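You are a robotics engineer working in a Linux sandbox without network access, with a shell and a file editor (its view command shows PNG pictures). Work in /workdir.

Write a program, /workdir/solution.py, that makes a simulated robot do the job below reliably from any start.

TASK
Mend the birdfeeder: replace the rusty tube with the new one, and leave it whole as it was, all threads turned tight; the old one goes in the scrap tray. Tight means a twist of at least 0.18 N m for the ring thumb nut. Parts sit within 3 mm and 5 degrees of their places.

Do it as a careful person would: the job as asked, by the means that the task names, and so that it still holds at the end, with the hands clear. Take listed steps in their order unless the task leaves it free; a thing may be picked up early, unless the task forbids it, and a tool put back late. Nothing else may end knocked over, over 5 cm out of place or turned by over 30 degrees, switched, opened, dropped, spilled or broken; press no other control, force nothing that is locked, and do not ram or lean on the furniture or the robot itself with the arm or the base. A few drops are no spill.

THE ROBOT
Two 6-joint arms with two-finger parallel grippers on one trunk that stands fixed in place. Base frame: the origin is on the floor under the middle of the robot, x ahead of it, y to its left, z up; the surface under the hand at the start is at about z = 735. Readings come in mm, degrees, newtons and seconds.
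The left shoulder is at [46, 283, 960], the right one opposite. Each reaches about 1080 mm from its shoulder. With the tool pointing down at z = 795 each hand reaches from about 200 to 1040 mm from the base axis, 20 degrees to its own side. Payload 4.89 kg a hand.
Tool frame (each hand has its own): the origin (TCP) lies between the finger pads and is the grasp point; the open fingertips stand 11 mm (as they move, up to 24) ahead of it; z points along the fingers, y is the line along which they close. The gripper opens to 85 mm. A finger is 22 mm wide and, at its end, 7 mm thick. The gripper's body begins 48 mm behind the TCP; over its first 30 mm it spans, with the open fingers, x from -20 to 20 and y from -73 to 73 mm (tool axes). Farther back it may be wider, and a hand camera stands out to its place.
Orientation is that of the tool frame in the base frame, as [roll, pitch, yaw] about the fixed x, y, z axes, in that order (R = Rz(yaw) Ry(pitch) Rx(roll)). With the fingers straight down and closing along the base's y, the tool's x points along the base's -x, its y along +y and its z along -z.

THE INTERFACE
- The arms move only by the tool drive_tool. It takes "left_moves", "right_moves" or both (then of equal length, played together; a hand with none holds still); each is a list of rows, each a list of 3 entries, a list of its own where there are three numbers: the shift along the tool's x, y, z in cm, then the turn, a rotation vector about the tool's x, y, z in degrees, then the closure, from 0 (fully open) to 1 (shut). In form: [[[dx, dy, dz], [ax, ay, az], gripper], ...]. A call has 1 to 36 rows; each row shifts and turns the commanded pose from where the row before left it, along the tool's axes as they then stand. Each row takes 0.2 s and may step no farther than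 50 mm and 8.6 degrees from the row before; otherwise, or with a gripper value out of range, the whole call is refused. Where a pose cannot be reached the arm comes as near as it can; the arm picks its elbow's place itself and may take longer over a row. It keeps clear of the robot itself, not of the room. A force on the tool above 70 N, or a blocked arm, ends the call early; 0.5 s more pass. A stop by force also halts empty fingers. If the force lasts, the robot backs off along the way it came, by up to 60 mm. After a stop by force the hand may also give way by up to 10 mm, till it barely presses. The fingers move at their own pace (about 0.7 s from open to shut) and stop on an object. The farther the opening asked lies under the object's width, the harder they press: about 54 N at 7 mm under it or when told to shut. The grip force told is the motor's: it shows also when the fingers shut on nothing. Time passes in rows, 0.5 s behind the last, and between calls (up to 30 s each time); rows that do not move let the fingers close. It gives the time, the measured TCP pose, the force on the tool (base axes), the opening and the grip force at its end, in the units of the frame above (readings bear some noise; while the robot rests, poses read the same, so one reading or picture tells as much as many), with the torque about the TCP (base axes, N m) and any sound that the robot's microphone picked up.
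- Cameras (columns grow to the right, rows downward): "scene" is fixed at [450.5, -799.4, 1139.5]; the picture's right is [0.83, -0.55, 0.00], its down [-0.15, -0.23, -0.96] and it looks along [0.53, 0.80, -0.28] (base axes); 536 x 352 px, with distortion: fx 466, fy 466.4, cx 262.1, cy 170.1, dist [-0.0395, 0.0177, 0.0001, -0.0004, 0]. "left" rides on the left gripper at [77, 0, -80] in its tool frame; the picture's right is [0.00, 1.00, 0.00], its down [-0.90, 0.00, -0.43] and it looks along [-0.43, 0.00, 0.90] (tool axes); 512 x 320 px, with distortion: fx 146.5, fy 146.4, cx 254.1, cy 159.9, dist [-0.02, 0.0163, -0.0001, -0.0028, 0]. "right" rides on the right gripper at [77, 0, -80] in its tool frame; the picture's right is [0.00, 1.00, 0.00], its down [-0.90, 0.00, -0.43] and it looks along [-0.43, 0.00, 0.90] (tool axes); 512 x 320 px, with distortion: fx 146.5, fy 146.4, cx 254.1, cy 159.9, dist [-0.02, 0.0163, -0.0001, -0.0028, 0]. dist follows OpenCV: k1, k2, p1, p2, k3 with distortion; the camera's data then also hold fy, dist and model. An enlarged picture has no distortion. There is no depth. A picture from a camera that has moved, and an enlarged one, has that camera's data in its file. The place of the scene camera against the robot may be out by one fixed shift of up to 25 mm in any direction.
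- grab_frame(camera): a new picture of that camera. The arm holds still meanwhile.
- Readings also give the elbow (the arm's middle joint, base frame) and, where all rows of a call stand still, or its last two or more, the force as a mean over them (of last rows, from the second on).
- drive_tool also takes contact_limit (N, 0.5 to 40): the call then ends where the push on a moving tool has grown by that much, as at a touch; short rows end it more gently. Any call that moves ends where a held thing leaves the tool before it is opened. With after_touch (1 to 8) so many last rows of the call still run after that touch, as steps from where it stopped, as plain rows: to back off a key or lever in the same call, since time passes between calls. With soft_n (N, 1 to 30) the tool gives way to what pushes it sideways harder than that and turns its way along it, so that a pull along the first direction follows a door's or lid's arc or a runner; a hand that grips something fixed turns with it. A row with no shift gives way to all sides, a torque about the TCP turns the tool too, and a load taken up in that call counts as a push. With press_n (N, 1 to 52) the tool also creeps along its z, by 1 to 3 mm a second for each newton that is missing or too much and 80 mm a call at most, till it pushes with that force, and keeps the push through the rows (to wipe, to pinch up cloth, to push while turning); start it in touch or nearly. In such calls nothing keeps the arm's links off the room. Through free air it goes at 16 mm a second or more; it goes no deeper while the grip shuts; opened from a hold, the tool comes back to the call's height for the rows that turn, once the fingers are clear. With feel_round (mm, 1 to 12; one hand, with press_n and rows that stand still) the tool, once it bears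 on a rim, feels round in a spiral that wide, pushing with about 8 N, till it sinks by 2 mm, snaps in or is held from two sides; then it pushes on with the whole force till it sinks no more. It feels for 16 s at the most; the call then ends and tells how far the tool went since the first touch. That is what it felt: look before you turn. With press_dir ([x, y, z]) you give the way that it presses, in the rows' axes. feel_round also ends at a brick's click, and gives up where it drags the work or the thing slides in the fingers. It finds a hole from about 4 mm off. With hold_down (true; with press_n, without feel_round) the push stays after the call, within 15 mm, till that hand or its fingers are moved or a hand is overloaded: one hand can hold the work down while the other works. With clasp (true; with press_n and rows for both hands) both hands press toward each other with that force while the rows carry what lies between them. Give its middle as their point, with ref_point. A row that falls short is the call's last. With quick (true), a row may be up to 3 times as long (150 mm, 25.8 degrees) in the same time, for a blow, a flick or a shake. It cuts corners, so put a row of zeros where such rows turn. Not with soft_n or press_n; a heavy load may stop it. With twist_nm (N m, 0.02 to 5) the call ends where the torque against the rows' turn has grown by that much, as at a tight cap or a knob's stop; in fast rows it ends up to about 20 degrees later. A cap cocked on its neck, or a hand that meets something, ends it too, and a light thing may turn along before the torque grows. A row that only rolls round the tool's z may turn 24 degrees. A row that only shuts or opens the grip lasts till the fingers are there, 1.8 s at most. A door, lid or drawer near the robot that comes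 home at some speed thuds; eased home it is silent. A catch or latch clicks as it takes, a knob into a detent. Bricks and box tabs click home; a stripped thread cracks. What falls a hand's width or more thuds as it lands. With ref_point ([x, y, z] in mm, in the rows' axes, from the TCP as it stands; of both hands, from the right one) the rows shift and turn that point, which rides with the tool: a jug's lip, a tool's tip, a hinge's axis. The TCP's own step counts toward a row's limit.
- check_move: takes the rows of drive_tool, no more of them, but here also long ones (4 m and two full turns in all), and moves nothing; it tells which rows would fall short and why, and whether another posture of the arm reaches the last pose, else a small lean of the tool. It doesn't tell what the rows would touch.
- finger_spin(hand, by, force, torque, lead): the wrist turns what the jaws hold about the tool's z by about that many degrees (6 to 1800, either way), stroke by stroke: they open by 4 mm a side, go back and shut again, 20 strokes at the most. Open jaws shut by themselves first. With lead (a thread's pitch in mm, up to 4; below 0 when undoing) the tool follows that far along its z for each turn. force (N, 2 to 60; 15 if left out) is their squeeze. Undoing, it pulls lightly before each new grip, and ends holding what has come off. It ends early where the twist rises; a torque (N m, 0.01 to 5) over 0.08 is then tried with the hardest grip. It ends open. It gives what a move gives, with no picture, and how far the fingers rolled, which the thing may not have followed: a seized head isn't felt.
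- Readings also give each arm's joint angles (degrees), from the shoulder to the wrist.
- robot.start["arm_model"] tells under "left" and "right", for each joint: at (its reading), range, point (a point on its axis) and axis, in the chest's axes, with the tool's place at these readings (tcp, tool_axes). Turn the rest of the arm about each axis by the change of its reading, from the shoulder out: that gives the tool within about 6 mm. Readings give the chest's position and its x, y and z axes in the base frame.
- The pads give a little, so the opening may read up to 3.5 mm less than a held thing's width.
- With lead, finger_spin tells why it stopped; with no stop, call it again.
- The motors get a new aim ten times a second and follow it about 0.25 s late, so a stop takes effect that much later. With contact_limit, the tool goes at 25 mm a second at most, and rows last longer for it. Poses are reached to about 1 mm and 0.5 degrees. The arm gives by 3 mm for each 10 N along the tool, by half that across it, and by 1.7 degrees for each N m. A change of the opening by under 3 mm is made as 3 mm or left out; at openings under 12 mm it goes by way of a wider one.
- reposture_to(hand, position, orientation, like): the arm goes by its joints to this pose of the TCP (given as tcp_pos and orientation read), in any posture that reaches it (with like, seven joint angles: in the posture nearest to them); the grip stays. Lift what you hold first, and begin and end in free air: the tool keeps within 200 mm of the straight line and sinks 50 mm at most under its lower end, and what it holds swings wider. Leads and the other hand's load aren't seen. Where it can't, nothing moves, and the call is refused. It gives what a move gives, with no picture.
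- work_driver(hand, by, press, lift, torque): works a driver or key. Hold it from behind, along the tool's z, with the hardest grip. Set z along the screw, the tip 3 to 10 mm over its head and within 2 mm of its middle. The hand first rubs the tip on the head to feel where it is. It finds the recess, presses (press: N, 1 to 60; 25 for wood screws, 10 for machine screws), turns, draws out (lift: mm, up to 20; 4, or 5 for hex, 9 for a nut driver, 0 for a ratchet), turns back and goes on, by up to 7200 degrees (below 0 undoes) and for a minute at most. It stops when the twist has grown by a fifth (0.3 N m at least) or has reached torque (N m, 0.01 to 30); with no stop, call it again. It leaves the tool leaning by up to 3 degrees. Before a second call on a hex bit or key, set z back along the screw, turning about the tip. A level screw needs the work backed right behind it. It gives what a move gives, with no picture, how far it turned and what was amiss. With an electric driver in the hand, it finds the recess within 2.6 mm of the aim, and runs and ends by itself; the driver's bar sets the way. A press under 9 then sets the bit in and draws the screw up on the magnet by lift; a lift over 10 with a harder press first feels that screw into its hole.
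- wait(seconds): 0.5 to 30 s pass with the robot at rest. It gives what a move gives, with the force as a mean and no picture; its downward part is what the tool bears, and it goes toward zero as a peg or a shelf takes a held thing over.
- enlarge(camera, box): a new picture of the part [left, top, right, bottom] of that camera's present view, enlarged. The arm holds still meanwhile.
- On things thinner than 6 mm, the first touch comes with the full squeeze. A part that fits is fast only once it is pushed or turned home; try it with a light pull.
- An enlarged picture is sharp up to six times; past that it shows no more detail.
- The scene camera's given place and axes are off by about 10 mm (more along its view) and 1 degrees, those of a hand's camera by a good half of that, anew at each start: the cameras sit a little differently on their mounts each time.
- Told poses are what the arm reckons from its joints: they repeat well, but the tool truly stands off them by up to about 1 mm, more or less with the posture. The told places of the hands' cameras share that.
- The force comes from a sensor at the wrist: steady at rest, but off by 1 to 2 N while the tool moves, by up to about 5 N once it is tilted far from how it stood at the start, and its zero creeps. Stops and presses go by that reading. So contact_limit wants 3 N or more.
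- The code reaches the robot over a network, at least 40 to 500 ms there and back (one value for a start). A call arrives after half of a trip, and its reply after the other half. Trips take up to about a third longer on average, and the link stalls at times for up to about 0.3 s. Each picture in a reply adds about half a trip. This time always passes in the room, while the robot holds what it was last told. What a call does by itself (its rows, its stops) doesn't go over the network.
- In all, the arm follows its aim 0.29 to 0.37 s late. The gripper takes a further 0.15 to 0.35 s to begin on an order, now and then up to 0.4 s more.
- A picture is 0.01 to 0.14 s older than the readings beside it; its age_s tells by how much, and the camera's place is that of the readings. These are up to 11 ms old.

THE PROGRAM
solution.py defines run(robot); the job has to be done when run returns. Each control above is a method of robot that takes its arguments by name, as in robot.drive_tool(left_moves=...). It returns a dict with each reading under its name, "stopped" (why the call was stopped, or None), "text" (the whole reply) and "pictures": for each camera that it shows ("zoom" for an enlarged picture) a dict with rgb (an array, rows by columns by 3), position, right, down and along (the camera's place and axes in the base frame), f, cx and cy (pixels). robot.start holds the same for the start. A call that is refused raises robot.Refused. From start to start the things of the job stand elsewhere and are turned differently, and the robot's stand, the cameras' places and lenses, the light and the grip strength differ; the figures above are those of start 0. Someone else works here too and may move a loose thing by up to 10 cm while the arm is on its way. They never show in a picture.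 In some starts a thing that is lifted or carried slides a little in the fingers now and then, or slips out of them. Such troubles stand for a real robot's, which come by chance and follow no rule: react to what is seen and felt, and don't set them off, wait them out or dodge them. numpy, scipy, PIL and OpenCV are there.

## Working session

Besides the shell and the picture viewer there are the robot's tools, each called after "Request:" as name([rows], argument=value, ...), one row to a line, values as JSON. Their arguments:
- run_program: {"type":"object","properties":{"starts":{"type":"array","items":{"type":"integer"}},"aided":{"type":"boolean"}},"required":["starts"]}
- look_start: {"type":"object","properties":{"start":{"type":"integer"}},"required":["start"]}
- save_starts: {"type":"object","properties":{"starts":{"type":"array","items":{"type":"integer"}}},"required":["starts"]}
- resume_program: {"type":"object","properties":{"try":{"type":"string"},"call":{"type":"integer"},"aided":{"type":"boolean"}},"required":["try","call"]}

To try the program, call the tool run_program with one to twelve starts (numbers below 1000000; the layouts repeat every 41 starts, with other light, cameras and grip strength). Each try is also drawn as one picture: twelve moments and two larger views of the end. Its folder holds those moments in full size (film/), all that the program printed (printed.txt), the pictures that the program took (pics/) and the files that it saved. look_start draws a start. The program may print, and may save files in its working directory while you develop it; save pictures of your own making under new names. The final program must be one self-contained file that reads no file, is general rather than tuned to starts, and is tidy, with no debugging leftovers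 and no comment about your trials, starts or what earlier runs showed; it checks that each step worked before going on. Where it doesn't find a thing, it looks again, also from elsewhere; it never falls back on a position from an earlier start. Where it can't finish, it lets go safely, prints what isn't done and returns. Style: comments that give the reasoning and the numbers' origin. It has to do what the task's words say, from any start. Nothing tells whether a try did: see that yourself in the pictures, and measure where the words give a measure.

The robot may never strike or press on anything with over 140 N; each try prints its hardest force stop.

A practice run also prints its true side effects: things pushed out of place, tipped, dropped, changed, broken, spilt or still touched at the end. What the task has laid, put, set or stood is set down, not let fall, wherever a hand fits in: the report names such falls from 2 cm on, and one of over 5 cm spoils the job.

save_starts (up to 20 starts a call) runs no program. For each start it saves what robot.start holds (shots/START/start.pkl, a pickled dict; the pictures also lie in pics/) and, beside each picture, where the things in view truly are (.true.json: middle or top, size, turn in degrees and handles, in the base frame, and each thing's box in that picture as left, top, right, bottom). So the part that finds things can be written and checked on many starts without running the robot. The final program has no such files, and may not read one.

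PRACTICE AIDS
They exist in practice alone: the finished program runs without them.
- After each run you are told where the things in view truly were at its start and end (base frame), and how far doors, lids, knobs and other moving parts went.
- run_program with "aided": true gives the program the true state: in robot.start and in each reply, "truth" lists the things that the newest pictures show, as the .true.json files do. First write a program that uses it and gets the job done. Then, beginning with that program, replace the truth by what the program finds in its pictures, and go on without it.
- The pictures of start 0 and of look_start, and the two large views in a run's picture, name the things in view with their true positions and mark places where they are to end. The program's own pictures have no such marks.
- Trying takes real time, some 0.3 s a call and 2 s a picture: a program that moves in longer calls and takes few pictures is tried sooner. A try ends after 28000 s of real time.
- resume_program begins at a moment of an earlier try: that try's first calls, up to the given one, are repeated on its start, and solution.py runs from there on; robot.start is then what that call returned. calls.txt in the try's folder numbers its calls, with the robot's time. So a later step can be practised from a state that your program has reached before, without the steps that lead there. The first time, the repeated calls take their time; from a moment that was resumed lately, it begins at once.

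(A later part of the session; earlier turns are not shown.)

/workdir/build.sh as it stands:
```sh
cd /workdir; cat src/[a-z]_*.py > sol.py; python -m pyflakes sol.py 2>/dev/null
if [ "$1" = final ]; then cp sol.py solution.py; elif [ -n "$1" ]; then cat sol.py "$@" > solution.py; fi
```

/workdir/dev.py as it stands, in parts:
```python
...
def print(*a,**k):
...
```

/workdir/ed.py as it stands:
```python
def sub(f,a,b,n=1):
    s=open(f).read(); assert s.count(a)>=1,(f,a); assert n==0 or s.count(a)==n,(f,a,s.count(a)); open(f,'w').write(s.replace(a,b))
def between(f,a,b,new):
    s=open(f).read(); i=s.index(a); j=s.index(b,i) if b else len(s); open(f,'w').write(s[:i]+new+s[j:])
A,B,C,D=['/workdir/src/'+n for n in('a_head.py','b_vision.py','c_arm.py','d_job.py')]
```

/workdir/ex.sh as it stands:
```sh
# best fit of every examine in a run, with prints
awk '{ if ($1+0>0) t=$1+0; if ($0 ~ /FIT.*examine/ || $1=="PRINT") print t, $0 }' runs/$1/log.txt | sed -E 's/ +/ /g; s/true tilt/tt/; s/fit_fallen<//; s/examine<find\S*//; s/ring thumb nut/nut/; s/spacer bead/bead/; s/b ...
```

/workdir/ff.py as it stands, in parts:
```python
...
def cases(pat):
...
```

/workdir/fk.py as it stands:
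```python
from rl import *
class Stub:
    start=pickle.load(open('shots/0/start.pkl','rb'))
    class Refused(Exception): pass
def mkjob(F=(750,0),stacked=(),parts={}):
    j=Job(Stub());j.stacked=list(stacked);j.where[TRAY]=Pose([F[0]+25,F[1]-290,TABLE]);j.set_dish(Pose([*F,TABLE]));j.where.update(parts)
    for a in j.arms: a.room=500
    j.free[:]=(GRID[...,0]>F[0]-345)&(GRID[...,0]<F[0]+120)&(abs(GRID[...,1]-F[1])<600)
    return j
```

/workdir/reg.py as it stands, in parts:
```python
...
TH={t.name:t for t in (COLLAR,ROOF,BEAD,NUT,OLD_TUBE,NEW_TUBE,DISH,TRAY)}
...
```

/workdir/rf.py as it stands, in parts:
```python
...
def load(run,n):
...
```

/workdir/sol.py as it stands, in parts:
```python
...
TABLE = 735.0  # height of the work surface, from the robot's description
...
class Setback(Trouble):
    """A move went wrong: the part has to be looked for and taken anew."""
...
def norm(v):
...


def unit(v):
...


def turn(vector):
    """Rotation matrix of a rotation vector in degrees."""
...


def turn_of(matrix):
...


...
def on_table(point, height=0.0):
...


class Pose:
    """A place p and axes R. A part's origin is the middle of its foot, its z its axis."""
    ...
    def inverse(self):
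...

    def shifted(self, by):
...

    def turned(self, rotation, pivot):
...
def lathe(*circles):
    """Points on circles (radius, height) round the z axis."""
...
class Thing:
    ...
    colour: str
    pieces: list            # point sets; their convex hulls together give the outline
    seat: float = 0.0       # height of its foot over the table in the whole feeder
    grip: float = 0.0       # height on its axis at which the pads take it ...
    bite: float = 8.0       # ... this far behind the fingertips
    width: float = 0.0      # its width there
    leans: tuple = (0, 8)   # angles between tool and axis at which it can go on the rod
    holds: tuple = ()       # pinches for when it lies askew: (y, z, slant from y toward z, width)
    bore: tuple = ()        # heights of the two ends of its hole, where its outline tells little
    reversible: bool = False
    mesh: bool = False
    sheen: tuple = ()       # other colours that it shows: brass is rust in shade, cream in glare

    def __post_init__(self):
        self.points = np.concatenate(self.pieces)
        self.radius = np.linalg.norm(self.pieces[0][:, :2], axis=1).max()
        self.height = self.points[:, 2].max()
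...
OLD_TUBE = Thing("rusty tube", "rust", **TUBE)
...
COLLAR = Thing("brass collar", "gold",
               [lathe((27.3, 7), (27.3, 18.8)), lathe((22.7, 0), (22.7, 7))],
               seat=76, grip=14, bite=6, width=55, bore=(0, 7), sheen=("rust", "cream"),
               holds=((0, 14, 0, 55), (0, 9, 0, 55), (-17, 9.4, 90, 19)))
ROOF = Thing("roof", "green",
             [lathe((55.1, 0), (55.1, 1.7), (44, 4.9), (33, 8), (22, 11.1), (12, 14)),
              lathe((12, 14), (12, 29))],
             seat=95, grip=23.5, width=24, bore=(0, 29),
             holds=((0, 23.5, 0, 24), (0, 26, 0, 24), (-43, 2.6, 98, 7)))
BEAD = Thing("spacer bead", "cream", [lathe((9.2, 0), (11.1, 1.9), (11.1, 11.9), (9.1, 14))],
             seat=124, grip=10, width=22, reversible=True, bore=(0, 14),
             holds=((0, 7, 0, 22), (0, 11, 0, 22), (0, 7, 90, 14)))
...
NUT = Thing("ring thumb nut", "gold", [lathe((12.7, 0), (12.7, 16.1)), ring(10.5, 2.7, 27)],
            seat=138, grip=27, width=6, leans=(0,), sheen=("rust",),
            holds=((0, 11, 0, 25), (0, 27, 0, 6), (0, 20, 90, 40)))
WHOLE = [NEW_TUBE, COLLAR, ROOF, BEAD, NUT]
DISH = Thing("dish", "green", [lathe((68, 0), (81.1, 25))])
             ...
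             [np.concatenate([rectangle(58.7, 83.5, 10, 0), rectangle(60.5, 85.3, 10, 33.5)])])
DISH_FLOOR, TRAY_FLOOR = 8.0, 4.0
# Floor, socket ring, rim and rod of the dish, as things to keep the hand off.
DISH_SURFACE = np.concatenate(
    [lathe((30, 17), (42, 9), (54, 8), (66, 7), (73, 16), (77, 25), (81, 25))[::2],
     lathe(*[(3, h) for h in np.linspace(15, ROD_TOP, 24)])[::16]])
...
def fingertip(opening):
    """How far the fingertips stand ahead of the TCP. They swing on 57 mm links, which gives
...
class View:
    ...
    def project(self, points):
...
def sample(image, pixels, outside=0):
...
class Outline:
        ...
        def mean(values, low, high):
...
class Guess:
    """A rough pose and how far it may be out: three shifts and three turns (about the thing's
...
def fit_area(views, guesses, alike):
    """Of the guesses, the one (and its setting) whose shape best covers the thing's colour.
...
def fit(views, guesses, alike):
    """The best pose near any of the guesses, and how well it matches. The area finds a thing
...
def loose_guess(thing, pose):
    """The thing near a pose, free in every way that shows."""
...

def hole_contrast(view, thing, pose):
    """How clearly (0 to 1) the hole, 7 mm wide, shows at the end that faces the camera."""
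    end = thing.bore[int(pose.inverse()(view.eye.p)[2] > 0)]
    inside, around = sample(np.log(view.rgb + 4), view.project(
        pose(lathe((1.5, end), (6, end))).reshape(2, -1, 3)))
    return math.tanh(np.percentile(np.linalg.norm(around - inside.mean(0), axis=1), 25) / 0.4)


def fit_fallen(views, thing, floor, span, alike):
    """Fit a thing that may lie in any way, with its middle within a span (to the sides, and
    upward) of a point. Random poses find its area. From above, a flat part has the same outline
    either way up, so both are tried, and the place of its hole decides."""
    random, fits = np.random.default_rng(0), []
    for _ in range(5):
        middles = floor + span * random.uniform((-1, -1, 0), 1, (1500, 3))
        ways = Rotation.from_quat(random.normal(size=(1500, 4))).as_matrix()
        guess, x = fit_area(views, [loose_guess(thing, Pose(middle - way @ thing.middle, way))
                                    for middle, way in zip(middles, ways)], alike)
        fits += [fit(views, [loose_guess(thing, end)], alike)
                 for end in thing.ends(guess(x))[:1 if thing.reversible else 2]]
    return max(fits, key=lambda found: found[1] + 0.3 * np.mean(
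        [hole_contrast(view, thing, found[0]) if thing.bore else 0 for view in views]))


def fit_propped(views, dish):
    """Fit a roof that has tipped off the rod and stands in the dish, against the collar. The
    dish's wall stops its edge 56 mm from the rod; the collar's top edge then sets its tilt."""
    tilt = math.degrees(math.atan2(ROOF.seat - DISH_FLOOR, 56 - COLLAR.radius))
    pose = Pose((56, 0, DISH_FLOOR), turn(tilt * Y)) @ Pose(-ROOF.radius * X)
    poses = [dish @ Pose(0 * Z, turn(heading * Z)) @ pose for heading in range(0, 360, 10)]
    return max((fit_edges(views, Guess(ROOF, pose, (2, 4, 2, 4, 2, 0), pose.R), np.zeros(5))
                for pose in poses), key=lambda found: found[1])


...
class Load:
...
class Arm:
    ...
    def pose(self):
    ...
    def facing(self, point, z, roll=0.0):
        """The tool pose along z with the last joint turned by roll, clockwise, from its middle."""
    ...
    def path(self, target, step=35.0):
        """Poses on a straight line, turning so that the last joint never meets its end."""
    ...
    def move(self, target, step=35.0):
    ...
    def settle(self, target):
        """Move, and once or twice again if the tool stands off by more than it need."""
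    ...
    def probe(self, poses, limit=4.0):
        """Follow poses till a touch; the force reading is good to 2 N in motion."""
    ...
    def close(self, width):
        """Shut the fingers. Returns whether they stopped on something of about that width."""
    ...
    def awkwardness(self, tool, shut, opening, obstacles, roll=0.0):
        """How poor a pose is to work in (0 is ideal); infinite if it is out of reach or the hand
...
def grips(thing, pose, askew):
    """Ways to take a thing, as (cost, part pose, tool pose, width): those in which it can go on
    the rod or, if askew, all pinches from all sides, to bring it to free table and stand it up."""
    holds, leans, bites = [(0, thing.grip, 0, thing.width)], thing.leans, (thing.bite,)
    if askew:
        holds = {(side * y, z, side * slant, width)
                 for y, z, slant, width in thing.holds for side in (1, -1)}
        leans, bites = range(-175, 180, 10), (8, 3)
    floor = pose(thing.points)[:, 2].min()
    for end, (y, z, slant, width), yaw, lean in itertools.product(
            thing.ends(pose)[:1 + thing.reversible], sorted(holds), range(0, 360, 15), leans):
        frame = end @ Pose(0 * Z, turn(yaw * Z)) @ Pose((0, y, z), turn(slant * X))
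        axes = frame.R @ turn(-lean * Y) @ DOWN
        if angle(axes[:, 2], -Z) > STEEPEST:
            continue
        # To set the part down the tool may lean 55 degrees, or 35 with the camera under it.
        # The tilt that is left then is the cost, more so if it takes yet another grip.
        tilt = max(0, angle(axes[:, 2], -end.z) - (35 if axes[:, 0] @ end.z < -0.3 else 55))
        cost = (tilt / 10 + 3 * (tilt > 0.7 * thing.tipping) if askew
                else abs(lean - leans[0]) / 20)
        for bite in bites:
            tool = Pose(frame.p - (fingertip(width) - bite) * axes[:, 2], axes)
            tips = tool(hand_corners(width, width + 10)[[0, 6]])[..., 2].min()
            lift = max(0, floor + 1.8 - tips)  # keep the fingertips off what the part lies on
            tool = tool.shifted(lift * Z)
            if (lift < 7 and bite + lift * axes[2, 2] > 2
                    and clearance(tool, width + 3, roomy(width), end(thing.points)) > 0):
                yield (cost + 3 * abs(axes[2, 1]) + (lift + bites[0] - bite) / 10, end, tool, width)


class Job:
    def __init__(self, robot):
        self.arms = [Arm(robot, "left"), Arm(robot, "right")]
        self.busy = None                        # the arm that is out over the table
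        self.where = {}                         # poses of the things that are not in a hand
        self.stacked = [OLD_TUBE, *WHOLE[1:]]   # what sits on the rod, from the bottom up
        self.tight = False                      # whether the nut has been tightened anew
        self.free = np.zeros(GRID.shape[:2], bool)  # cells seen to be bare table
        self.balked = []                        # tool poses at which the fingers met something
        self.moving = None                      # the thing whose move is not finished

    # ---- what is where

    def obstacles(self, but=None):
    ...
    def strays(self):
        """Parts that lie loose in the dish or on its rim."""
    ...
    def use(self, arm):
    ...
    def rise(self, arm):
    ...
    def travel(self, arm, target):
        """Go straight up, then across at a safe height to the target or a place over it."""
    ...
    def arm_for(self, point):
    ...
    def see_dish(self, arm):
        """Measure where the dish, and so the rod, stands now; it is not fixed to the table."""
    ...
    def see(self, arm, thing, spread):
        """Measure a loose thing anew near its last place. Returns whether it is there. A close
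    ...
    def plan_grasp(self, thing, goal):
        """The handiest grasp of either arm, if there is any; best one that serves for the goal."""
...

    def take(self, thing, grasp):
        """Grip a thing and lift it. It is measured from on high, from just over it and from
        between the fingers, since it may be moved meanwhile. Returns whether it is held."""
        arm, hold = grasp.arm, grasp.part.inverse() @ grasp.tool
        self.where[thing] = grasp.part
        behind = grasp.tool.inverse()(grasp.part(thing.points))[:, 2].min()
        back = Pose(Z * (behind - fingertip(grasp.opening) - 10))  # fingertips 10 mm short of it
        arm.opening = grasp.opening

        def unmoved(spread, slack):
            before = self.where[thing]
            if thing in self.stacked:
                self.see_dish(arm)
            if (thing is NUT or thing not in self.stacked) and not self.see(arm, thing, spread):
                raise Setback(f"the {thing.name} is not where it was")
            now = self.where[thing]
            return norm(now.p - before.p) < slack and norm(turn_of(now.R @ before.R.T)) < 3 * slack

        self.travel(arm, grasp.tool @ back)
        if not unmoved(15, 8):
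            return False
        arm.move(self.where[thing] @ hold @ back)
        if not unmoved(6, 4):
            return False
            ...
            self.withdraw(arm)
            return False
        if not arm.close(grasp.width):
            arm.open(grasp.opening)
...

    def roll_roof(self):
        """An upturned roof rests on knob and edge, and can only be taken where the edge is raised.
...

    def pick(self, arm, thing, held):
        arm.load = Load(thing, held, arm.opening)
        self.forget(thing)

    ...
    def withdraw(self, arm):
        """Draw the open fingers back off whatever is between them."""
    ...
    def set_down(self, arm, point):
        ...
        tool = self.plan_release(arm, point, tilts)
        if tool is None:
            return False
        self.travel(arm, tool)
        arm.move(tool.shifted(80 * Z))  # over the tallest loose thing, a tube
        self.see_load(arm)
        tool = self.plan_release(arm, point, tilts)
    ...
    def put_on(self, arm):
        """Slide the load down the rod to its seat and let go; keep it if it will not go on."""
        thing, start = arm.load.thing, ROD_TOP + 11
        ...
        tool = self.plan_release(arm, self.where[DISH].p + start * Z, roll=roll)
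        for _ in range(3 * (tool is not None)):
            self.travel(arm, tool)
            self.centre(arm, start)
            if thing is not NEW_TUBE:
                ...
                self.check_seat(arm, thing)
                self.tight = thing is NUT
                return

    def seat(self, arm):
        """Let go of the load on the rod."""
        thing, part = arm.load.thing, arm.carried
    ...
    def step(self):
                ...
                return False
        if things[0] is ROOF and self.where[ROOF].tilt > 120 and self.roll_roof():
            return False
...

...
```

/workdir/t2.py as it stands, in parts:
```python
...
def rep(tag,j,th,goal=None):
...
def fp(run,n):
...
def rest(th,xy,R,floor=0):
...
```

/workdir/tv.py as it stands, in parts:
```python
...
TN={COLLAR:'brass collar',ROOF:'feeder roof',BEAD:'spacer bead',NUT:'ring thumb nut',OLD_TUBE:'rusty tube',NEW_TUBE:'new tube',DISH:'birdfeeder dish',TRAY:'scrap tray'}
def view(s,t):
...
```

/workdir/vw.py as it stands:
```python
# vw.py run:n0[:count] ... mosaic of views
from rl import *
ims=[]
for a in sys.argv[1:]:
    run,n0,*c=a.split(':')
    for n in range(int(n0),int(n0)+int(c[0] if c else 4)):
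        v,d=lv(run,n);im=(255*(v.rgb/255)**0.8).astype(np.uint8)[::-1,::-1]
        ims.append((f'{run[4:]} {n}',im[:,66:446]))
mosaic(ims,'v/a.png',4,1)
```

View /workdir/v/a.png

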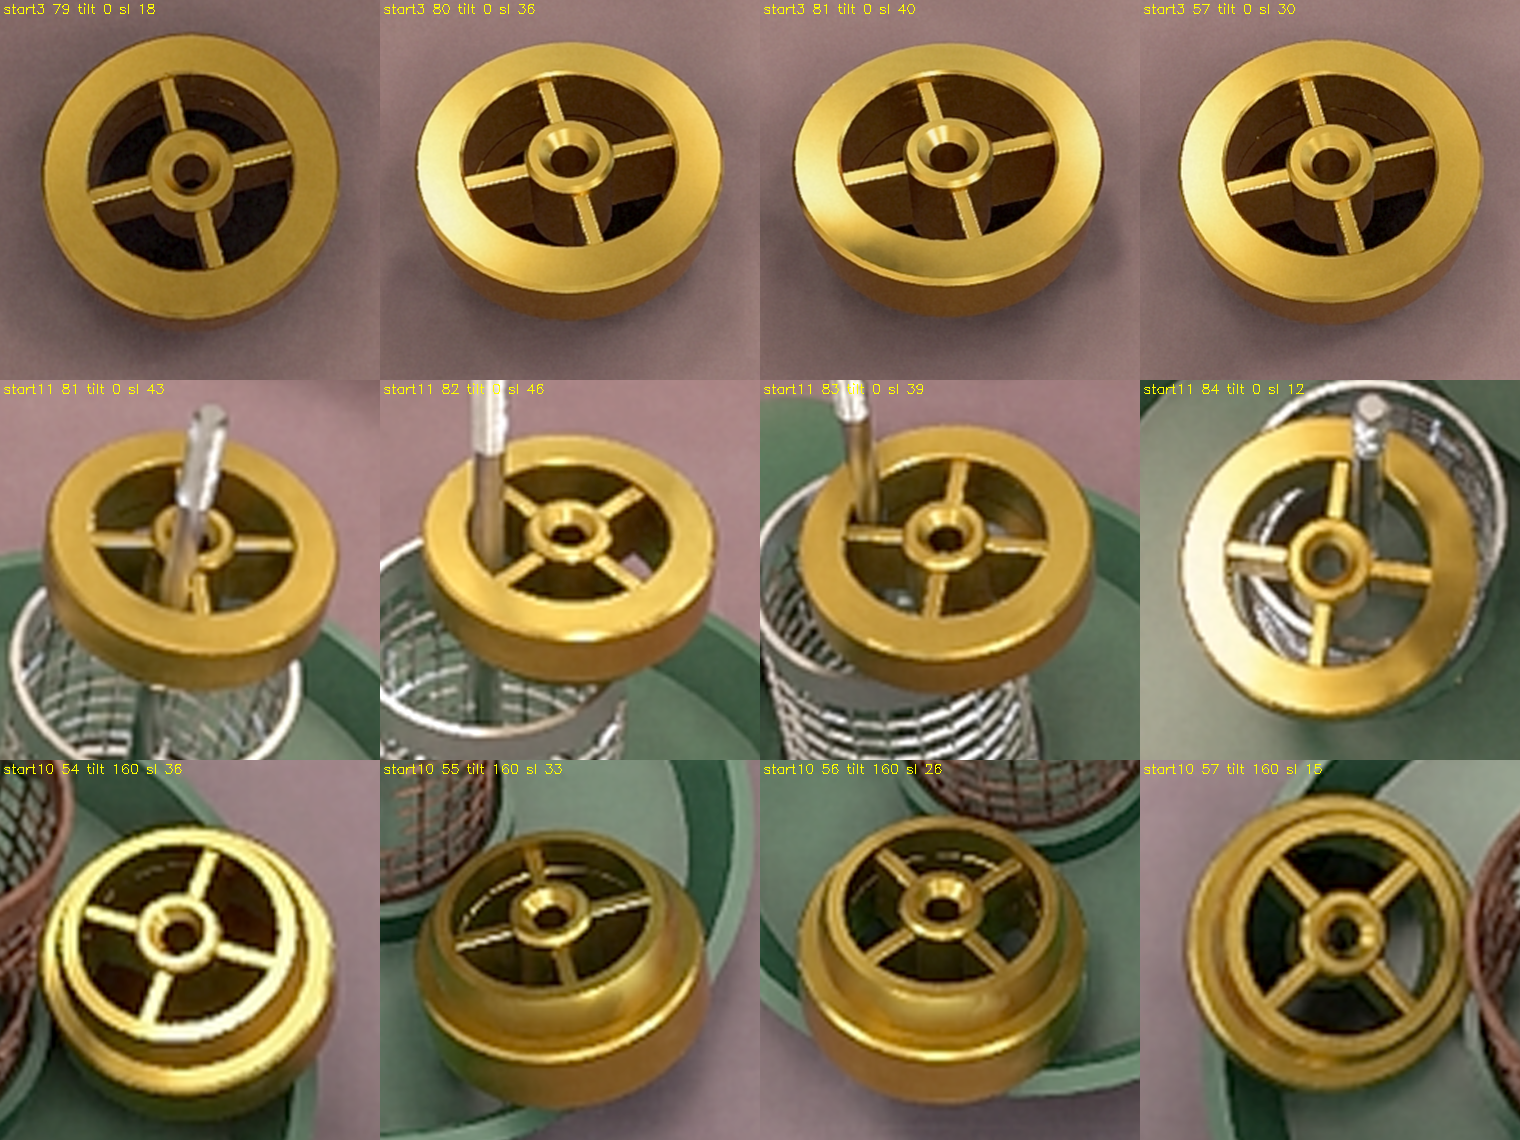

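```bash
cd /workdir && export OMP_NUM_THREADS=1 && cat > hc.py <<'E'
from rf import *
import ff
def hc(view,pose,r,ends,d,pc):
    end=ends[int(pose.inverse()(view.eye.p)[2]>np.mean(ends))]
    inside,around=sample(np.log(view.rgb+4),view.project(pose(lathe((r-d,end),(r+d,end))).reshape(2,-1,3)))
    return math.tanh(np.percentile(np.linalg.norm(around-inside,axis=1),pc)/0.4)
def go(c):
    run,n,k,th,v=c;th=TH[th];out=[]
    for m,i in v:
        f,views,d,_,gs,alike=load(run,i);t=d['truth'].get(TN[th])
        if not t or 'fallen' not in f['who']: continue
        p=Pose(*f['pose']);e=norm(p(th.middle)-t['centre']);ok=abs(p.tilt-t['tilt'])<15 or th.reversible and abs(180-p.tilt-t['tilt'])<15
        if m<0.4: continue
        o=np.mean([hole_contrast(x,th,p) for x in views])
        r,ends={COLLAR:(19,(0,18.8)),ROOF:(3.7,(0,29)),BEAD:(3.7,(0,14))}[th]
        out.append((ok,m,e,p.tilt,o,*[np.mean([hc(x,p,r,ends,dd,pc) for x in views]) for dd,pc in((2.2,25),(1.5,25),(1.5,40))]))
    s=''
    for ok in(1,0):
        q=[o for o in out if o[0]==ok]
        if q: s+=f"\n     {'ok ' if ok else 'BAD'} "+' '.join(f'{x:.2f}' for x in max(q,key=lambda o:o[1])[1:])
    return f'{run} v{n} {th.name} true {t and t["tilt"]}'+s if s else None
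if __name__=='__main__':
    cs=[c for c in ff.cases('01[78]*') if TH[c[3]] in(COLLAR,ROOF,BEAD)]
    for r in Pool(2).imap(go,cs):
        if r: print(r)
E
python hc.py
```

```text
017_start1 v55 roof true 71
     ok  0.49 433.15 68.51 0.07 0.05 0.05 0.07
017_start1 v81 roof true 71
     ok  0.50 433.77 68.02 0.05 0.07 0.06 0.08
     BAD 0.41 423.34 108.81 0.03 0.03 0.03 0.04
017_start2 v49 roof true 148
     ok  0.82 1.04 148.21 0.54 0.49 0.44 0.52
     BAD 0.70 26.97 32.00 0.08 0.09 0.07 0.09
018_start1 v45 roof true 72
     ok  0.84 1.32 72.13 0.57 0.52 0.51 0.53
     BAD 0.47 20.12 119.96 0.19 0.14 0.11 0.16
018_start1 v81 brass collar true 21
     ok  0.85 0.61 20.86 0.97 0.99 0.99 1.00
     BAD 0.79 5.62 158.42 0.90 0.76 0.65 0.77
018_start10 v54 brass collar true 160
     ok  0.87 2.38 158.82 0.99 1.00 1.00 1.00
     BAD 0.81 6.29 17.29 0.79 0.95 0.94 0.97
018_start11 v56 roof true 23
     ok  0.91 0.58 23.74 1.00 1.00 0.99 1.00
     BAD 0.88 26.32 156.18 0.31 0.14 0.09 0.12
018_start11 v81 brass collar true 0
     ok  0.76 0.72 0.46 0.88 1.00 0.99 1.00
     BAD 0.75 6.08 175.87 0.95 0.75 0.60 0.70
018_start12 v49 brass collar true 22
     ok  0.80 0.66 23.07 0.90 1.00 1.00 1.00
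     BAD 0.73 5.36 153.57 0.94 0.90 0.76 0.85
018_start12 v116 roof true 18
     ok  0.95 0.86 18.60 1.00 1.00 1.00 1.00
     BAD 0.95 26.68 161.39 0.50 0.44 0.18 0.48
018_start12 v132 spacer bead true 180
     BAD 0.67 0.84 125.96 0.22 0.17 0.10 0.24
018_start2 v49 roof true 176
     ok  0.96 1.92 174.79 0.75 0.75 0.71 0.74
     BAD 0.96 26.12 5.22 0.28 0.04 0.04 0.05
018_start3 v89 roof true 22
     ok  0.95 0.64 23.25 1.00 1.00 0.94 0.99
     BAD 0.95 27.26 156.74 0.42 0.16 0.13 0.18
018_start7 v91 brass collar true 0
     ok  0.87 21.51 1.08 0.90 0.88 0.85 0.94
     BAD 0.95 21.13 176.85 1.00 1.00 1.00 1.00
```

```bash
cd /workdir && export OMP_NUM_THREADS=1 && sed -i 's|return math.tanh(np.percentile(np.linalg.norm(around-inside,axis=1),pc)/0.4)|x=np.percentile(np.linalg.norm(around-inside,axis=1),pc);return x/(x+0.5)|; s|((2.2,25),(1.5,25),(1.5,40))|((1.5,25),(1.2,25),(1.5,35),(1.5,15))|' hc.py && python hc.py; sh ex.sh 018_start7; python vw.py 018_start7:88:8
```

```text
017_start1 v55 roof true 71
     ok  0.49 433.15 68.51 0.07 0.04 0.03 0.05 0.03
017_start1 v81 roof true 71
     ok  0.50 433.77 68.02 0.05 0.04 0.04 0.05 0.03
     BAD 0.41 423.34 108.81 0.03 0.03 0.03 0.03 0.02
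017_start2 v49 roof true 148
     ok  0.82 1.04 148.21 0.54 0.28 0.22 0.31 0.24
     BAD 0.70 26.97 32.00 0.08 0.05 0.04 0.06 0.04
018_start1 v45 roof true 72
     ok  0.84 1.32 72.13 0.57 0.35 0.32 0.37 0.33
     BAD 0.47 20.12 119.96 0.19 0.08 0.07 0.10 0.06
018_start1 v81 brass collar true 21
     ok  0.85 0.61 20.86 0.97 0.72 0.69 0.77 0.62
     BAD 0.79 5.62 158.42 0.90 0.42 0.38 0.48 0.34
018_start10 v54 brass collar true 160
     ok  0.87 2.38 158.82 0.99 0.83 0.83 0.85 0.81
     BAD 0.81 6.29 17.29 0.79 0.62 0.55 0.68 0.52
018_start11 v56 roof true 23
     ok  0.91 0.58 23.74 1.00 0.71 0.64 0.74 0.67
     BAD 0.88 26.32 156.18 0.31 0.07 0.05 0.08 0.05
018_start11 v81 brass collar true 0
     ok  0.76 0.72 0.46 0.88 0.74 0.75 0.79 0.64
     BAD 0.75 6.08 175.87 0.95 0.36 0.29 0.41 0.29
018_start12 v49 brass collar true 22
     ok  0.80 0.66 23.07 0.90 0.80 0.79 0.83 0.74
     BAD 0.73 5.36 153.57 0.94 0.47 0.40 0.52 0.38
018_start12 v116 roof true 18
     ok  0.95 0.86 18.60 1.00 0.79 0.71 0.82 0.75
     BAD 0.95 26.68 161.39 0.50 0.13 0.10 0.19 0.09
018_start12 v132 spacer bead true 180
     BAD 0.67 0.84 125.96 0.22 0.08 0.06 0.13 0.05
018_start2 v49 roof true 176
     ok  0.96 1.92 174.79 0.75 0.47 0.42 0.49 0.44
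     BAD 0.96 26.12 5.22 0.28 0.03 0.03 0.03 0.03
018_start3 v89 roof true 22
     ok  0.95 0.64 23.25 1.00 0.73 0.65 0.78 0.66
     BAD 0.95 27.26 156.74 0.42 0.09 0.07 0.11 0.07
018_start7 v91 brass collar true 0
     ok  0.87 21.51 1.08 0.90 0.55 0.50 0.62 0.43
     BAD 0.95 21.13 176.85 1.00 0.81 0.77 0.83 0.77
92.2 FIT v20+3  new tube [1042.5 209.2 784. ] tilt 89.9 yaw 172 match 0.18 err [204.4 -46.5 13.1] tt 0 yaw 52.0 #6
119.8 FIT v24+3  new tube [834.4 220.7 735. ] tilt 0.0 yaw 0 match 0.84 err [1.4 0.7 0. ] tt 0 yaw 52.0 #11
353.5 PRINT INJECT ('OLD_TUBE', 'scrap', 85.0) [802.2 -33.4 957.1]
355.1 PRINT the rusty tube slipped from the fingers.
367.6 FIT v57+3  rusty tube [932. -63.7 761.7] tilt 89.4 yaw 48 match 0.96 err [1.3 0.4 0. ] tt 90 yaw -132.0 #53
513.1 PRINT INJECT ('COLLAR', 'put_on', -45.0) [770.6 14.4 920.9]
514.6 PRINT the collar slipped from the fingers.
527.8 FIT v86+3  collar [800. 48.7 811. ] tilt 0.0 yaw 0 match 0.00 err [107. 126.7 76.4] tt 0 yaw -100.0 #87
557.2 FIT v91+3  collar [709.5 -64.3 754.8] tilt 176.9 yaw 138 match 0.95 err [16. 13.8 1.4] tt 0 yaw -100.0 #99
605.4 PRINT the collar does not stand where it was set down.
632.4 FIT v102+3  collar [677.7 -98.2 735. ] tilt 0.0 yaw 0 match 0.88 err [-15.3 -20.2 0.4] tt 0 yaw -100.0 #116
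740.8 PRINT INJECT ('NUT', 'put_on', -10.0) [790.8 48.6 937.8]
742.2 PRINT the nut slipped from the fingers.
758 FIT v131+3  nut [800.7 50.7 873. ] tilt 0.0 yaw -0 match 0.00 err [154.7 44.7 138.1] tt 0 yaw 160.0 #145
822 FIT v143+3  nut [591.4 70.3 748.9] tilt 92.7 yaw 134 match 0.92 err [-67.3 48.7 -7. ] tt 0 yaw 160.0 #157
1045.9 PRINT Done: the feeder is whole with its new tube, and the rusty one is in the tray.
```

View /workdir/v/a.png

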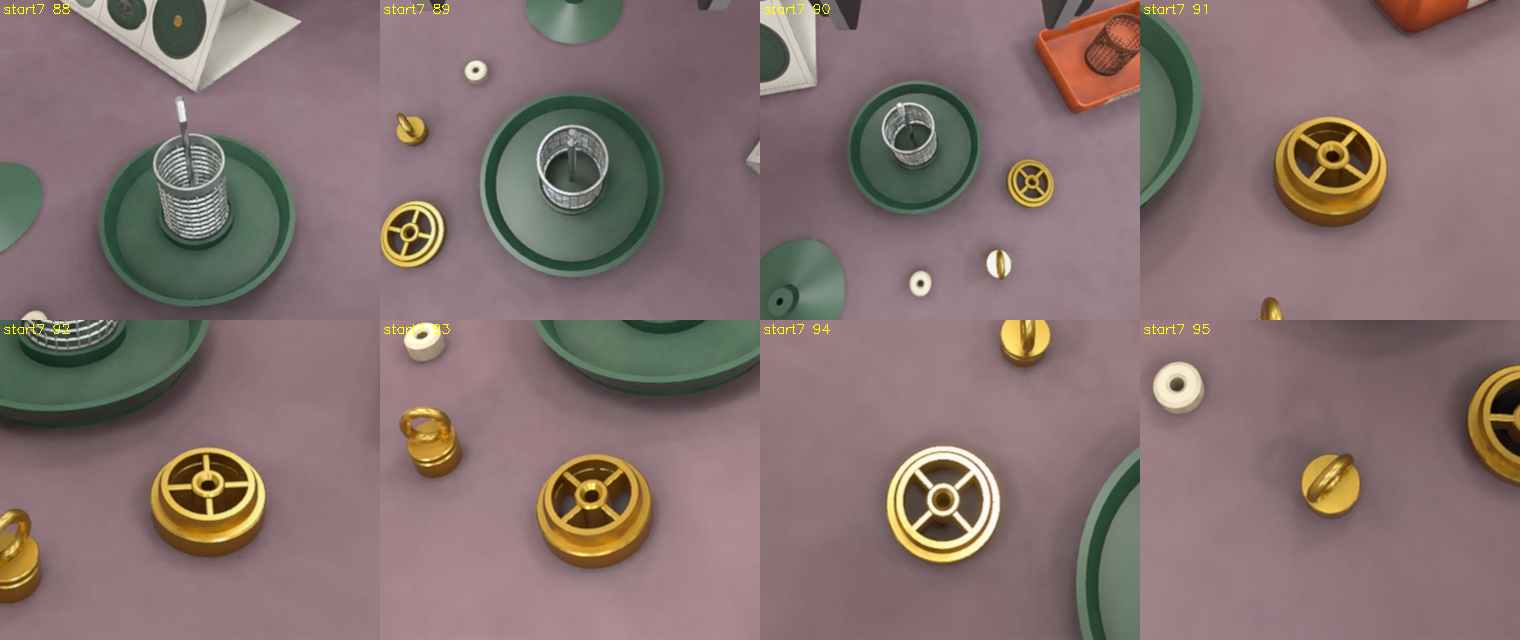

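```bash
cd /workdir && export OMP_NUM_THREADS=1 && cp -r src src_v3 && cat > t.py <<'E'
from ed import *
sub(A,"    bore: tuple = ()        # heights of the two ends of its hole, where its outline tells little","    bore: tuple = ()        # its hole, if the outline tells little: radius, heights of both ends")
sub(A,"bore=(0, 7), sheen","bore=(19, 0, 18.8), sheen")
sub(A,"bore=(0, 29)","bore=(3.7, 0, 29)")
sub(A,"bore=(0, 14)","bore=(3.7, 0, 14)")
sub(A,"DISH_FLOOR, TRAY_FLOOR = 8.0, 4.0","DISH_FLOOR, TRAY_FLOOR = 11.0, 4.0")
between(B,"def hole_contrast","def fit_propped",'''def hole_contrast(view, thing, pose):
    """How clearly (0 to 1) the rim of the hole shows at the end that faces the camera. A quarter
    of it may be hidden; a change of colour by 0.5 (in logs) is a fair edge."""
    radius, *ends = thing.bore
    end = ends[int(pose.inverse()(view.eye.p)[2] > thing.middle[2])]
    inside, outside = sample(np.log(view.rgb + 4), view.project(
        pose(lathe((radius - 1.5, end), (radius + 1.5, end))).reshape(2, -1, 3)))
    change = np.percentile(np.linalg.norm(outside - inside, axis=1), 25)
    return change / (change + 0.5)


def fit_fallen(views, thing, floor, span, alike):
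    """Fit a thing that may lie in any way, with its middle within a span (to the sides, and
    upward) of a point. Random poses find its area. From above, a flat part has the same outline
    either way up, and a bead in any way, so those are tried too, and the hole decides."""
    random, fits = np.random.default_rng(0), []
    for _ in range(5):
        middles = floor + span * random.uniform((-1, -1, 0), 1, (1500, 3))
        ways = Rotation.from_quat(random.normal(size=(1500, 4))).as_matrix()
        guess, x = fit_area(views, [loose_guess(thing, Pose(middle - way @ thing.middle, way))
                                    for middle, way in zip(middles, ways)], alike)
        fits += [fit(views, [loose_guess(thing, end)], alike)
                 for end in thing.ends(guess(x))[:1 if thing.reversible else 2]]
    middle = max(fits, key=lambda found: found[1])[0](thing.middle)
    if thing is BEAD:
        fits.append(fit(views, [Guess(BEAD, Pose(middle - BEAD.middle), (2, 2, 2, 0, 0, 0))], alike))
    return max(fits, key=lambda found: found[1] + 0.5 * np.mean(
        [hole_contrast(view, thing, found[0]) if thing.bore else 0 for view in views]))


''')
E
python t.py && sh build.sh && python ff.py '018*' 'bead|collar' 20; cat > t3.py <<'E'
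from rf import *
import ff,sol
def go(c):
    run,n,k,th,v=c;vs=[lv(run,n+i) for i in range(k+1)];d=vs[-1][1];views=[x for x,_ in vs];t=d['truth'].get('feeder roof')
    if not t or not 60<t['tilt']<80 or d['point'][2]<TABLE+60: return
    s=f'{run} {n} true {t["tilt"]}'
    for fl in (8,11):
        sol.DISH_FLOOR=fl;p,m=fit_propped(views,Pose(on_table(d['point'])));P=p(ROOF.points);
        s+=f' | {fl}: m {m:.2f} tilt {p.tilt:.1f} err {p(ROOF.middle)-t["centre"]} low {P[:,2].min()-TABLE:.1f} true low {t["foot_top_z"][0]-TABLE}'
    return s
if __name__=='__main__':
    for r in Pool(2).imap(go,[c for c in ff.cases('01[678]*') if c[3]=='roof']):
        if r: print(r)
E
python t3.py
```

```text
12
start1   v81  collar old 0.85 new 0.85 tilt  21.3 true 21 err [-0.2 -0.5 -0.2] low 10.8 [0.7] 5s
start10  v54  collar old 0.87 new 0.87 tilt 158.8 true 160 err [-0.9  2.1 -0.5] low 9.8 [0.8] 5s
start10  v110 r bead old 0.03 new 0.03 tilt 169.4 true 180 err [364.6 198.3 140. ] low 138.4 [0.1] 3s
start10  v115 r bead old 0.00 new 0.02 tilt 131.3 true 180 err [407.  350.   39.9] low 35.3 [0.1] 4s
start10  v124 r bead old 0.86 new 0.89 tilt 178.5 true 180 err [-1.7  1.4  0.1] low -0.1 [0.7] 4s
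start11  v81  collar old 0.76 new 0.74 tilt   0.4 true 0 err [0.3 0.5 0.1] low 82.6 [0.8] 5s
start12  v49  collar old 0.80 new 0.81 tilt  23.2 true 22 err [ 0.4  0.5 -0.1] low 10.3 [0.8] 5s
start12  v132 r bead old 0.67 new 0.67 tilt   0.0 true 180 err [0.4 0.4 0.7] low 11.7 [0.6] 4s
start3   v104 r bead old 0.99 new 0.99 tilt   0.9 true 0 err [ 1.5 -0.8  0.1] low -0.0 [0.7] 4s
start7   v86  collar old 0.00 new 0.00 tilt  92.4 true 0 err [105.3 128.1  12. ] low -6.7 [0.3] 5s
start7   v91  collar old 0.95 new 0.95 tilt 176.8 true 0 err [16.  13.8  1.4] low -0.5 [0.8] 6s
start7   v102 collar old 0.88 new 0.96 tilt   1.3 true 0 err [-15.7 -20.3   1.3] low 0.4 [0.8] 6s
017_start1 45 true 71 | 8: m 0.87 tilt 71.3 err [-0.9 -1.1 -0.7] low 8.5 true low -12.0 | 11: m 0.87 tilt 71.3 err [-0.9 -1.1 -0.7] low 8.5 true low -12.0
017_start1 71 true 71 | 8: m 0.84 tilt 71.3 err [-0.8 -1.3 -0.6] low 8.6 true low -12.0 | 11: m 0.85 tilt 71.4 err [-0.8 -1.3 -0.6] low 8.5 true low -12.0
018_start1 45 true 72 | 8: m 0.84 tilt 72.0 err [-0.6 -0.4 -1. ] low 8.2 true low -12.0 | 11: m 0.84 tilt 72.1 err [-0.6 -0.4 -1. ] low 8.2 true low -12.0
018_start12 92 true 68 | 8: m 0.88 tilt 68.4 err [ 0.1 -0.1 -0.5] low 8.9 true low -2.0 | 11: m 0.87 tilt 68.4 err [ 0.2 -0.1 -0.5] low 8.9 true low -2.0
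018_start12 101 true 68 | 8: m 0.89 tilt 68.4 err [ 0.1 -0.2 -0.8] low 8.6 true low -2.0 | 11: m 0.89 tilt 68.4 err [ 0.1 -0.2 -0.8] low 8.6 true low -2.0
```

```bash
cd /workdir && export OMP_NUM_THREADS=1 && cat > t.py <<'E'
from ed import *
sub(A,"DISH_FLOOR, TRAY_FLOOR = 11.0, 4.0","DISH_FLOOR, TRAY_FLOOR = 10.0, 4.0")
sub(A,"(42, 9), (54, 8), (66, 7)","(42, 9), (54, 9), (66, 9)")
sub(B,"""    middle = max(fits, key=lambda found: found[1])[0](thing.middle)
    if thing is BEAD:
        fits.append(fit(views, [Guess(BEAD, Pose(middle - BEAD.middle), (2, 2, 2, 0, 0, 0))], alike))
""","""    if thing is BEAD:
        upright = Pose(max(fits, key=lambda found: found[1])[0](BEAD.middle) - BEAD.middle)
        fits.append(fit(views, [Guess(BEAD, upright, (2, 2, 2, 0, 0, 0))], alike))
""")
# grips: off-centre pinches
sub(D,"""    holds, leans, bites = [(0, thing.grip, 0, thing.width)], thing.leans, (thing.bite,)
""","""    holds, leans, bites = [(0, thing.grip, 0, thing.width)], thing.leans, [(thing.bite, 0)]
""")
sub(D,"""        leans, bites = range(-175, 180, 10), (8, 3)
""","""        # Against a wall only the ends of the pads, or one half of their width, get at the part.
        leans, bites = range(-175, 180, 10), [(8, 0), (3, 0), (6, 6), (6, -6)]
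""")
sub(D,"""        for bite in bites:
            tool = Pose(frame.p - (fingertip(width) - bite) * axes[:, 2], axes)
""","""        for bite, aside in bites:
            tool = Pose(frame.p + axes @ (aside, 0, bite - fingertip(width)), axes)
""")
sub(D,"""                yield (cost + 3 * abs(axes[2, 1]) + (lift + bites[0] - bite) / 10, end, tool, width)
""","""                loose = (lift + bites[0][0] - bite + 2 * abs(aside)) / 10
                yield cost + loose + 3 * abs(axes[2, 1]), end, tool, width
""")
# take
between(D,"    def take(self, thing, grasp):","        if not arm.close(grasp.width):",'''    def take(self, thing, grasp):
        """Grip a thing and lift it. It is measured from on high, from just over it and from
        between the fingers, since it may be moved meanwhile. Returns whether it is held."""
        arm, hold = grasp.arm, grasp.part.inverse() @ grasp.tool
        self.where[thing] = grasp.part
        behind = grasp.tool.inverse()(grasp.part(thing.points))[:, 2].min()
        back = Pose(Z * (behind - fingertip(grasp.opening) - 10))  # fingertips 10 mm short of it
        arm.opening = grasp.opening
        self.travel(arm, grasp.tool @ back)
        if self.moved(arm, thing, 15, 8):
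            return False
        arm.move(self.where[thing] @ hold @ back)
        if self.moved(arm, thing, 6, 4):
            return False
        arm.settle(self.where[thing] @ hold @ back)
        if arm.probe(arm.path(self.where[thing] @ hold, 5), 6):
            self.balked.append(self.where[thing] @ hold)
            raise Setback(f"the fingers met something on their way to the {thing.name}")
        if thing not in self.stacked and self.moved(arm, thing, 4, 2.5):
            self.withdraw(arm)
            return False
''')
sub(D,"    def roll_roof(self):",'''    def moved(self, arm, thing, spread, slack):
        """Measure a thing anew. Returns whether it is off by more than the slack, in mm or in
        thirds of that in degrees, so that the grasp has to be planned again."""
        if thing in self.strays():  # in the dish one picture tells less than the four that found it
            return False
        before = self.where[thing]
        if thing in self.stacked:
            self.see_dish(arm)
        if (thing is NUT or thing not in self.stacked) and not self.see(arm, thing, spread):
            raise Setback(f"the {thing.name} is not where it was")
        now = self.where[thing]
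        if norm(now.p - before.p) < slack and norm(turn_of(now.R @ before.R.T)) < 3 * slack:
            return False
        self.doubts += 1
        if self.doubts % 3 == 0:
            raise Setback(f"the pictures disagree about the {thing.name}")
        return True

    def roll_roof(self):''')
sub(D,"""        self.moving = None                      # the thing whose move is not finished
""","""        self.moving = None                      # the thing whose move is not finished
        self.doubts = 0                         # grasps given up since the last one that held
""")
sub(D,"""        arm.load = Load(thing, held, arm.opening)
""","""        arm.load, self.doubts = Load(thing, held, arm.opening), 0
""")
between(D,"    def roll_roof(self):","    def pick(",'''    def tip_roof(self):
        """An upturned roof stands on its knob, or rests on knob and edge, and can only be taken
        where its edge is raised. A fingertip presses it down on the side that faces away from a
        hand. Returns whether there was a way to do so."""
        lying = self.where[ROOF]
        knob = ROOF.width / 2
        slope = math.degrees(math.atan2(ROOF.height - 2, ROOF.radius - knob))  # the edge is 2 thick
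        top = on_table(lying(ROOF.height * Z))
        for heading in (0, 45, -45, 90, -90, 135, -135):
            side = turn(heading * Z) @ X
            level = Pose(top + ROOF.height * Z, turn(180 * X))
            self.where[ROOF] = level.turned(turn(slope * np.cross(Z, side)), top + knob * side)
            point = top + (ROOF.radius - 13) * side  # the whole fingertip is on the roof
            arm = self.arm_for(point)
            tool = arm.facing(point + 40 * Z, -Z)  # fingertips 16 mm up; the roof stops them first
            others = self.obstacles(but=ROOF)
            room = np.linalg.norm(others[:, None] - self.where[ROOF](ROOF.points[:96]), axis=-1)
            if (room.min() > 3 and arm.awkwardness(tool, 12, 12, others) < math.inf
                    and self.plan_grasp(ROOF, point)):
                self.use(arm)
                self.moving, arm.opening = ROOF, 12
                self.travel(arm, tool)
                arm.move(tool.shifted(55 * Z))
                arm.probe(arm.path(tool, 3))
                return True
        self.where[ROOF] = lying
        return False

''')
sub(D,"self.roll_roof()","self.tip_roof()")
sub(D,'''        """Slide the load down the rod to its seat and let go; keep it if it will not go on."""''','''        """Slide the load down the rod to its seat and let go; keep it if the arm cannot."""''')
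sub(D,"""        for _ in range(3 * (tool is not None)):
            self.travel(arm, tool)
""","""        if tool is None:
            return
        for _ in range(3):
            self.travel(arm, tool)
""")
sub(D,"""                self.tight = thing is NUT
                return
""","""                self.tight = thing is NUT
                return
        self.rise(arm)
        raise Setback(f"the {thing.name} does not go on the rod")
""")
E
python t.py && sh build.sh && cat > t3.py <<'E'
from t2 import *
for h in range(0,360,45):
  for r in (59,45):
    for st in (WHOLE[:2],):
        xy=np.array([750,50])+r*(turn(h*Z)@X)[:2]
        rep(f'bead up {h} {r}',mkjob((750,50),st,{BEAD:Pose([*xy,TABLE+11.5])}),BEAD)
E
python t3.py
```

```text
bead up 0 59 right final False w 22 32 lean 5 z [ -0.9   0.  -10. ] roll -157 alpha 5 6.4s | release tilt 0 lean 5 roll 1 drop 0.0
bead up 0 45 left final False w 22 32 lean 15 z [-2.5 -0.7 -9.7] roll 151 alpha 15 5.5s | release tilt 0 lean 15 roll 3 drop 0.0
bead up 45 59 left final False w 22 32 lean 5 z [ -0.6  -0.6 -10. ] roll 122 alpha 5 5.6s | release tilt 0 lean 5 roll 3 drop 0.0
bead up 45 45 left final False w 22 44 lean 15 z [-1.8 -1.8 -9.7] roll 125 alpha 15 5.7s | release tilt 0 lean 15 roll 3 drop 0.0
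bead up 90 59 left final False w 22 32 lean 5 z [ -0.   -0.9 -10. ] roll 78 alpha 5 5.6s | release tilt 0 lean 5 roll -2 drop 0.0
bead up 90 45 left final False w 22 44 lean 15 z [-0.  -2.6 -9.7] roll 80 alpha 15 4.6s | release tilt 0 lean 15 roll -3 drop 0.0
bead up 135 59 left final False w 22 32 lean 5 z [  0.6  -0.6 -10. ] roll 30 alpha 5 5.1s | release tilt 0 lean 5 roll 3 drop 0.0
bead up 135 45 left final False w 22 44 lean 15 z [ 1.8 -1.8 -9.7] roll 30 alpha 15 3.8s | release tilt 0 lean 15 roll 3 drop 0.0
bead up 180 59 left final False w 22 32 lean 5 z [  0.9   0.  -10. ] roll -20 alpha 5 5.4s | release tilt 0 lean 5 roll -2 drop 0.0
bead up 180 45 left final False w 22 44 lean 15 z [ 2.6  0.  -9.7] roll -21 alpha 15 4.7s | release tilt 0 lean 15 roll -3 drop 0.0
bead up 225 59 right final False w 22 32 lean 5 z [  0.6   0.6 -10. ] roll -22 alpha 5 6.5s | release tilt 0 lean 5 roll -4 drop 0.0
bead up 225 45 right final False w 22 44 lean 15 z [ 1.8  1.8 -9.7] roll -22 alpha 15 5.1s | release tilt 0 lean 15 roll -5 drop 0.0
bead up 270 59 right final False w 22 32 lean 5 z [  0.    0.9 -10. ] roll -70 alpha 5 6.3s | release tilt 0 lean 5 roll 1 drop 0.0
bead up 270 45 right final False w 22 44 lean 15 z [ 0.   2.6 -9.7] roll -72 alpha 15 5.7s | release tilt 0 lean 15 roll 1 drop 0.0
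bead up 315 59 right final False w 22 32 lean 5 z [ -0.6   0.6 -10. ] roll -115 alpha 5 5.7s | release tilt 0 lean 5 roll -4 drop 0.0
bead up 315 45 right final False w 22 44 lean 15 z [-1.8  1.8 -9.7] roll -118 alpha 15 6.0s | release tilt 0 lean 15 roll -5 drop 0.0
```

```bash
cd /workdir && export OMP_NUM_THREADS=1 && cat > t.py <<'E'
from ed import *
between(D,"    def tip_roof(self):","    def pick(",'''    def tip_roof(self):
        """An upturned roof stands on its knob, or rests on knob and edge, and can only be taken
        where its edge is raised. A fingertip presses it down on the side that faces away from a
        hand. Returns whether there was a way to do so."""
        lying, others = self.where[ROOF], self.obstacles(but=ROOF)
        knob, top = ROOF.width / 2, on_table(lying(ROOF.height * Z))
        slope = math.degrees(math.atan2(ROOF.height - 2, ROOF.radius - knob))  # the edge is 2 thick
        level = Pose(top + ROOF.height * Z, turn(180 * X))
        for heading in (0, 30, -30, 60, -60, 90, -90, 120, -120):
            side = turn(heading * Z) @ X
            self.where[ROOF] = level.turned(turn(slope * np.cross(Z, side)), top + knob * side)
            x, y, z = self.where[ROOF].inverse()(others).T
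            if np.any((np.hypot(x, y) < ROOF.radius) & (abs(z + 10) < 12)):
                continue  # the edge would come down on something
            # The whole fingertip is on the roof. It aims 16 mm over the table: the roof stops it.
            point = on_table(lying.p + (ROOF.radius - 13) * unit(side - lying.z * (side @ lying.z)))
            arm = self.arm_for(point)
            tool = arm.facing(point + (16 + fingertip(12)) * Z, -Z)
            if arm.awkwardness(tool, 12, 12, others) < math.inf and self.plan_grasp(ROOF, point):
                self.use(arm)
                self.moving, arm.opening = ROOF, 12
                self.travel(arm, tool)
                arm.move(tool.shifted(55 * Z))
                arm.probe(arm.path(tool, 3))
                return True
        self.where[ROOF] = lying
        return False

''')
E
python t.py && sh build.sh && cat > t3.py <<'E'
from t2 import *
def tip(tag,j):
    t0=time.time();g=j.plan_grasp(ROOF,j.where[DISH].p)
    if g: print(tag,'direct',g.arm.side);return
    j.use=j.travel=lambda *a:None
    for a in j.arms: a.move=a.probe=lambda *a:None
    ok=j.tip_roof();print(tag,ok,ok and 'low side %.0f'%math.degrees(math.atan2(-j.where[ROOF].z[1],-j.where[ROOF].z[0])),f'{time.time()-t0:.0f}s')
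tip('s2',mkjob((850,100),[OLD_TUBE,COLLAR],{ROOF:fp('018_start2',47)}))
for F in ((850,100),(700,-50)):
  for h in range(0,360,60):
    xy=np.array(F)+125*(turn(h*Z)@X)[:2]
    tip(f'{F} level {h}',mkjob(F,WHOLE[:2],{ROOF:rest(ROOF,xy,turn(180*Y))}))
for h in range(0,360,45): tip(f'inv {h}',mkjob((800,50),WHOLE[:2],{ROOF:rest(ROOF,(680,160),turn(h*Z)@turn(148*Y))}))
E
python t3.py
```

```text
s2 True low side 60 1s
(850, 100) level 0 False False 0s
(850, 100) level 60 True low side 0 1s
(850, 100) level 120 True low side 60 1s
(850, 100) level 180 True low side 120 2s
(850, 100) level 240 True low side -60 1s
(850, 100) level 300 False False 2s
(700, -50) level 0 True low side 0 2s
(700, -50) level 60 True low side 0 1s
(700, -50) level 120 True low side 60 1s
(700, -50) level 180 True low side 120 2s
(700, -50) level 240 True low side -60 2s
(700, -50) level 300 True low side 0 2s
inv 0 direct left
inv 45 direct left
inv 90 direct right
inv 135 direct left
inv 180 direct left
inv 225 direct left
inv 270 direct left
inv 315 direct right
```

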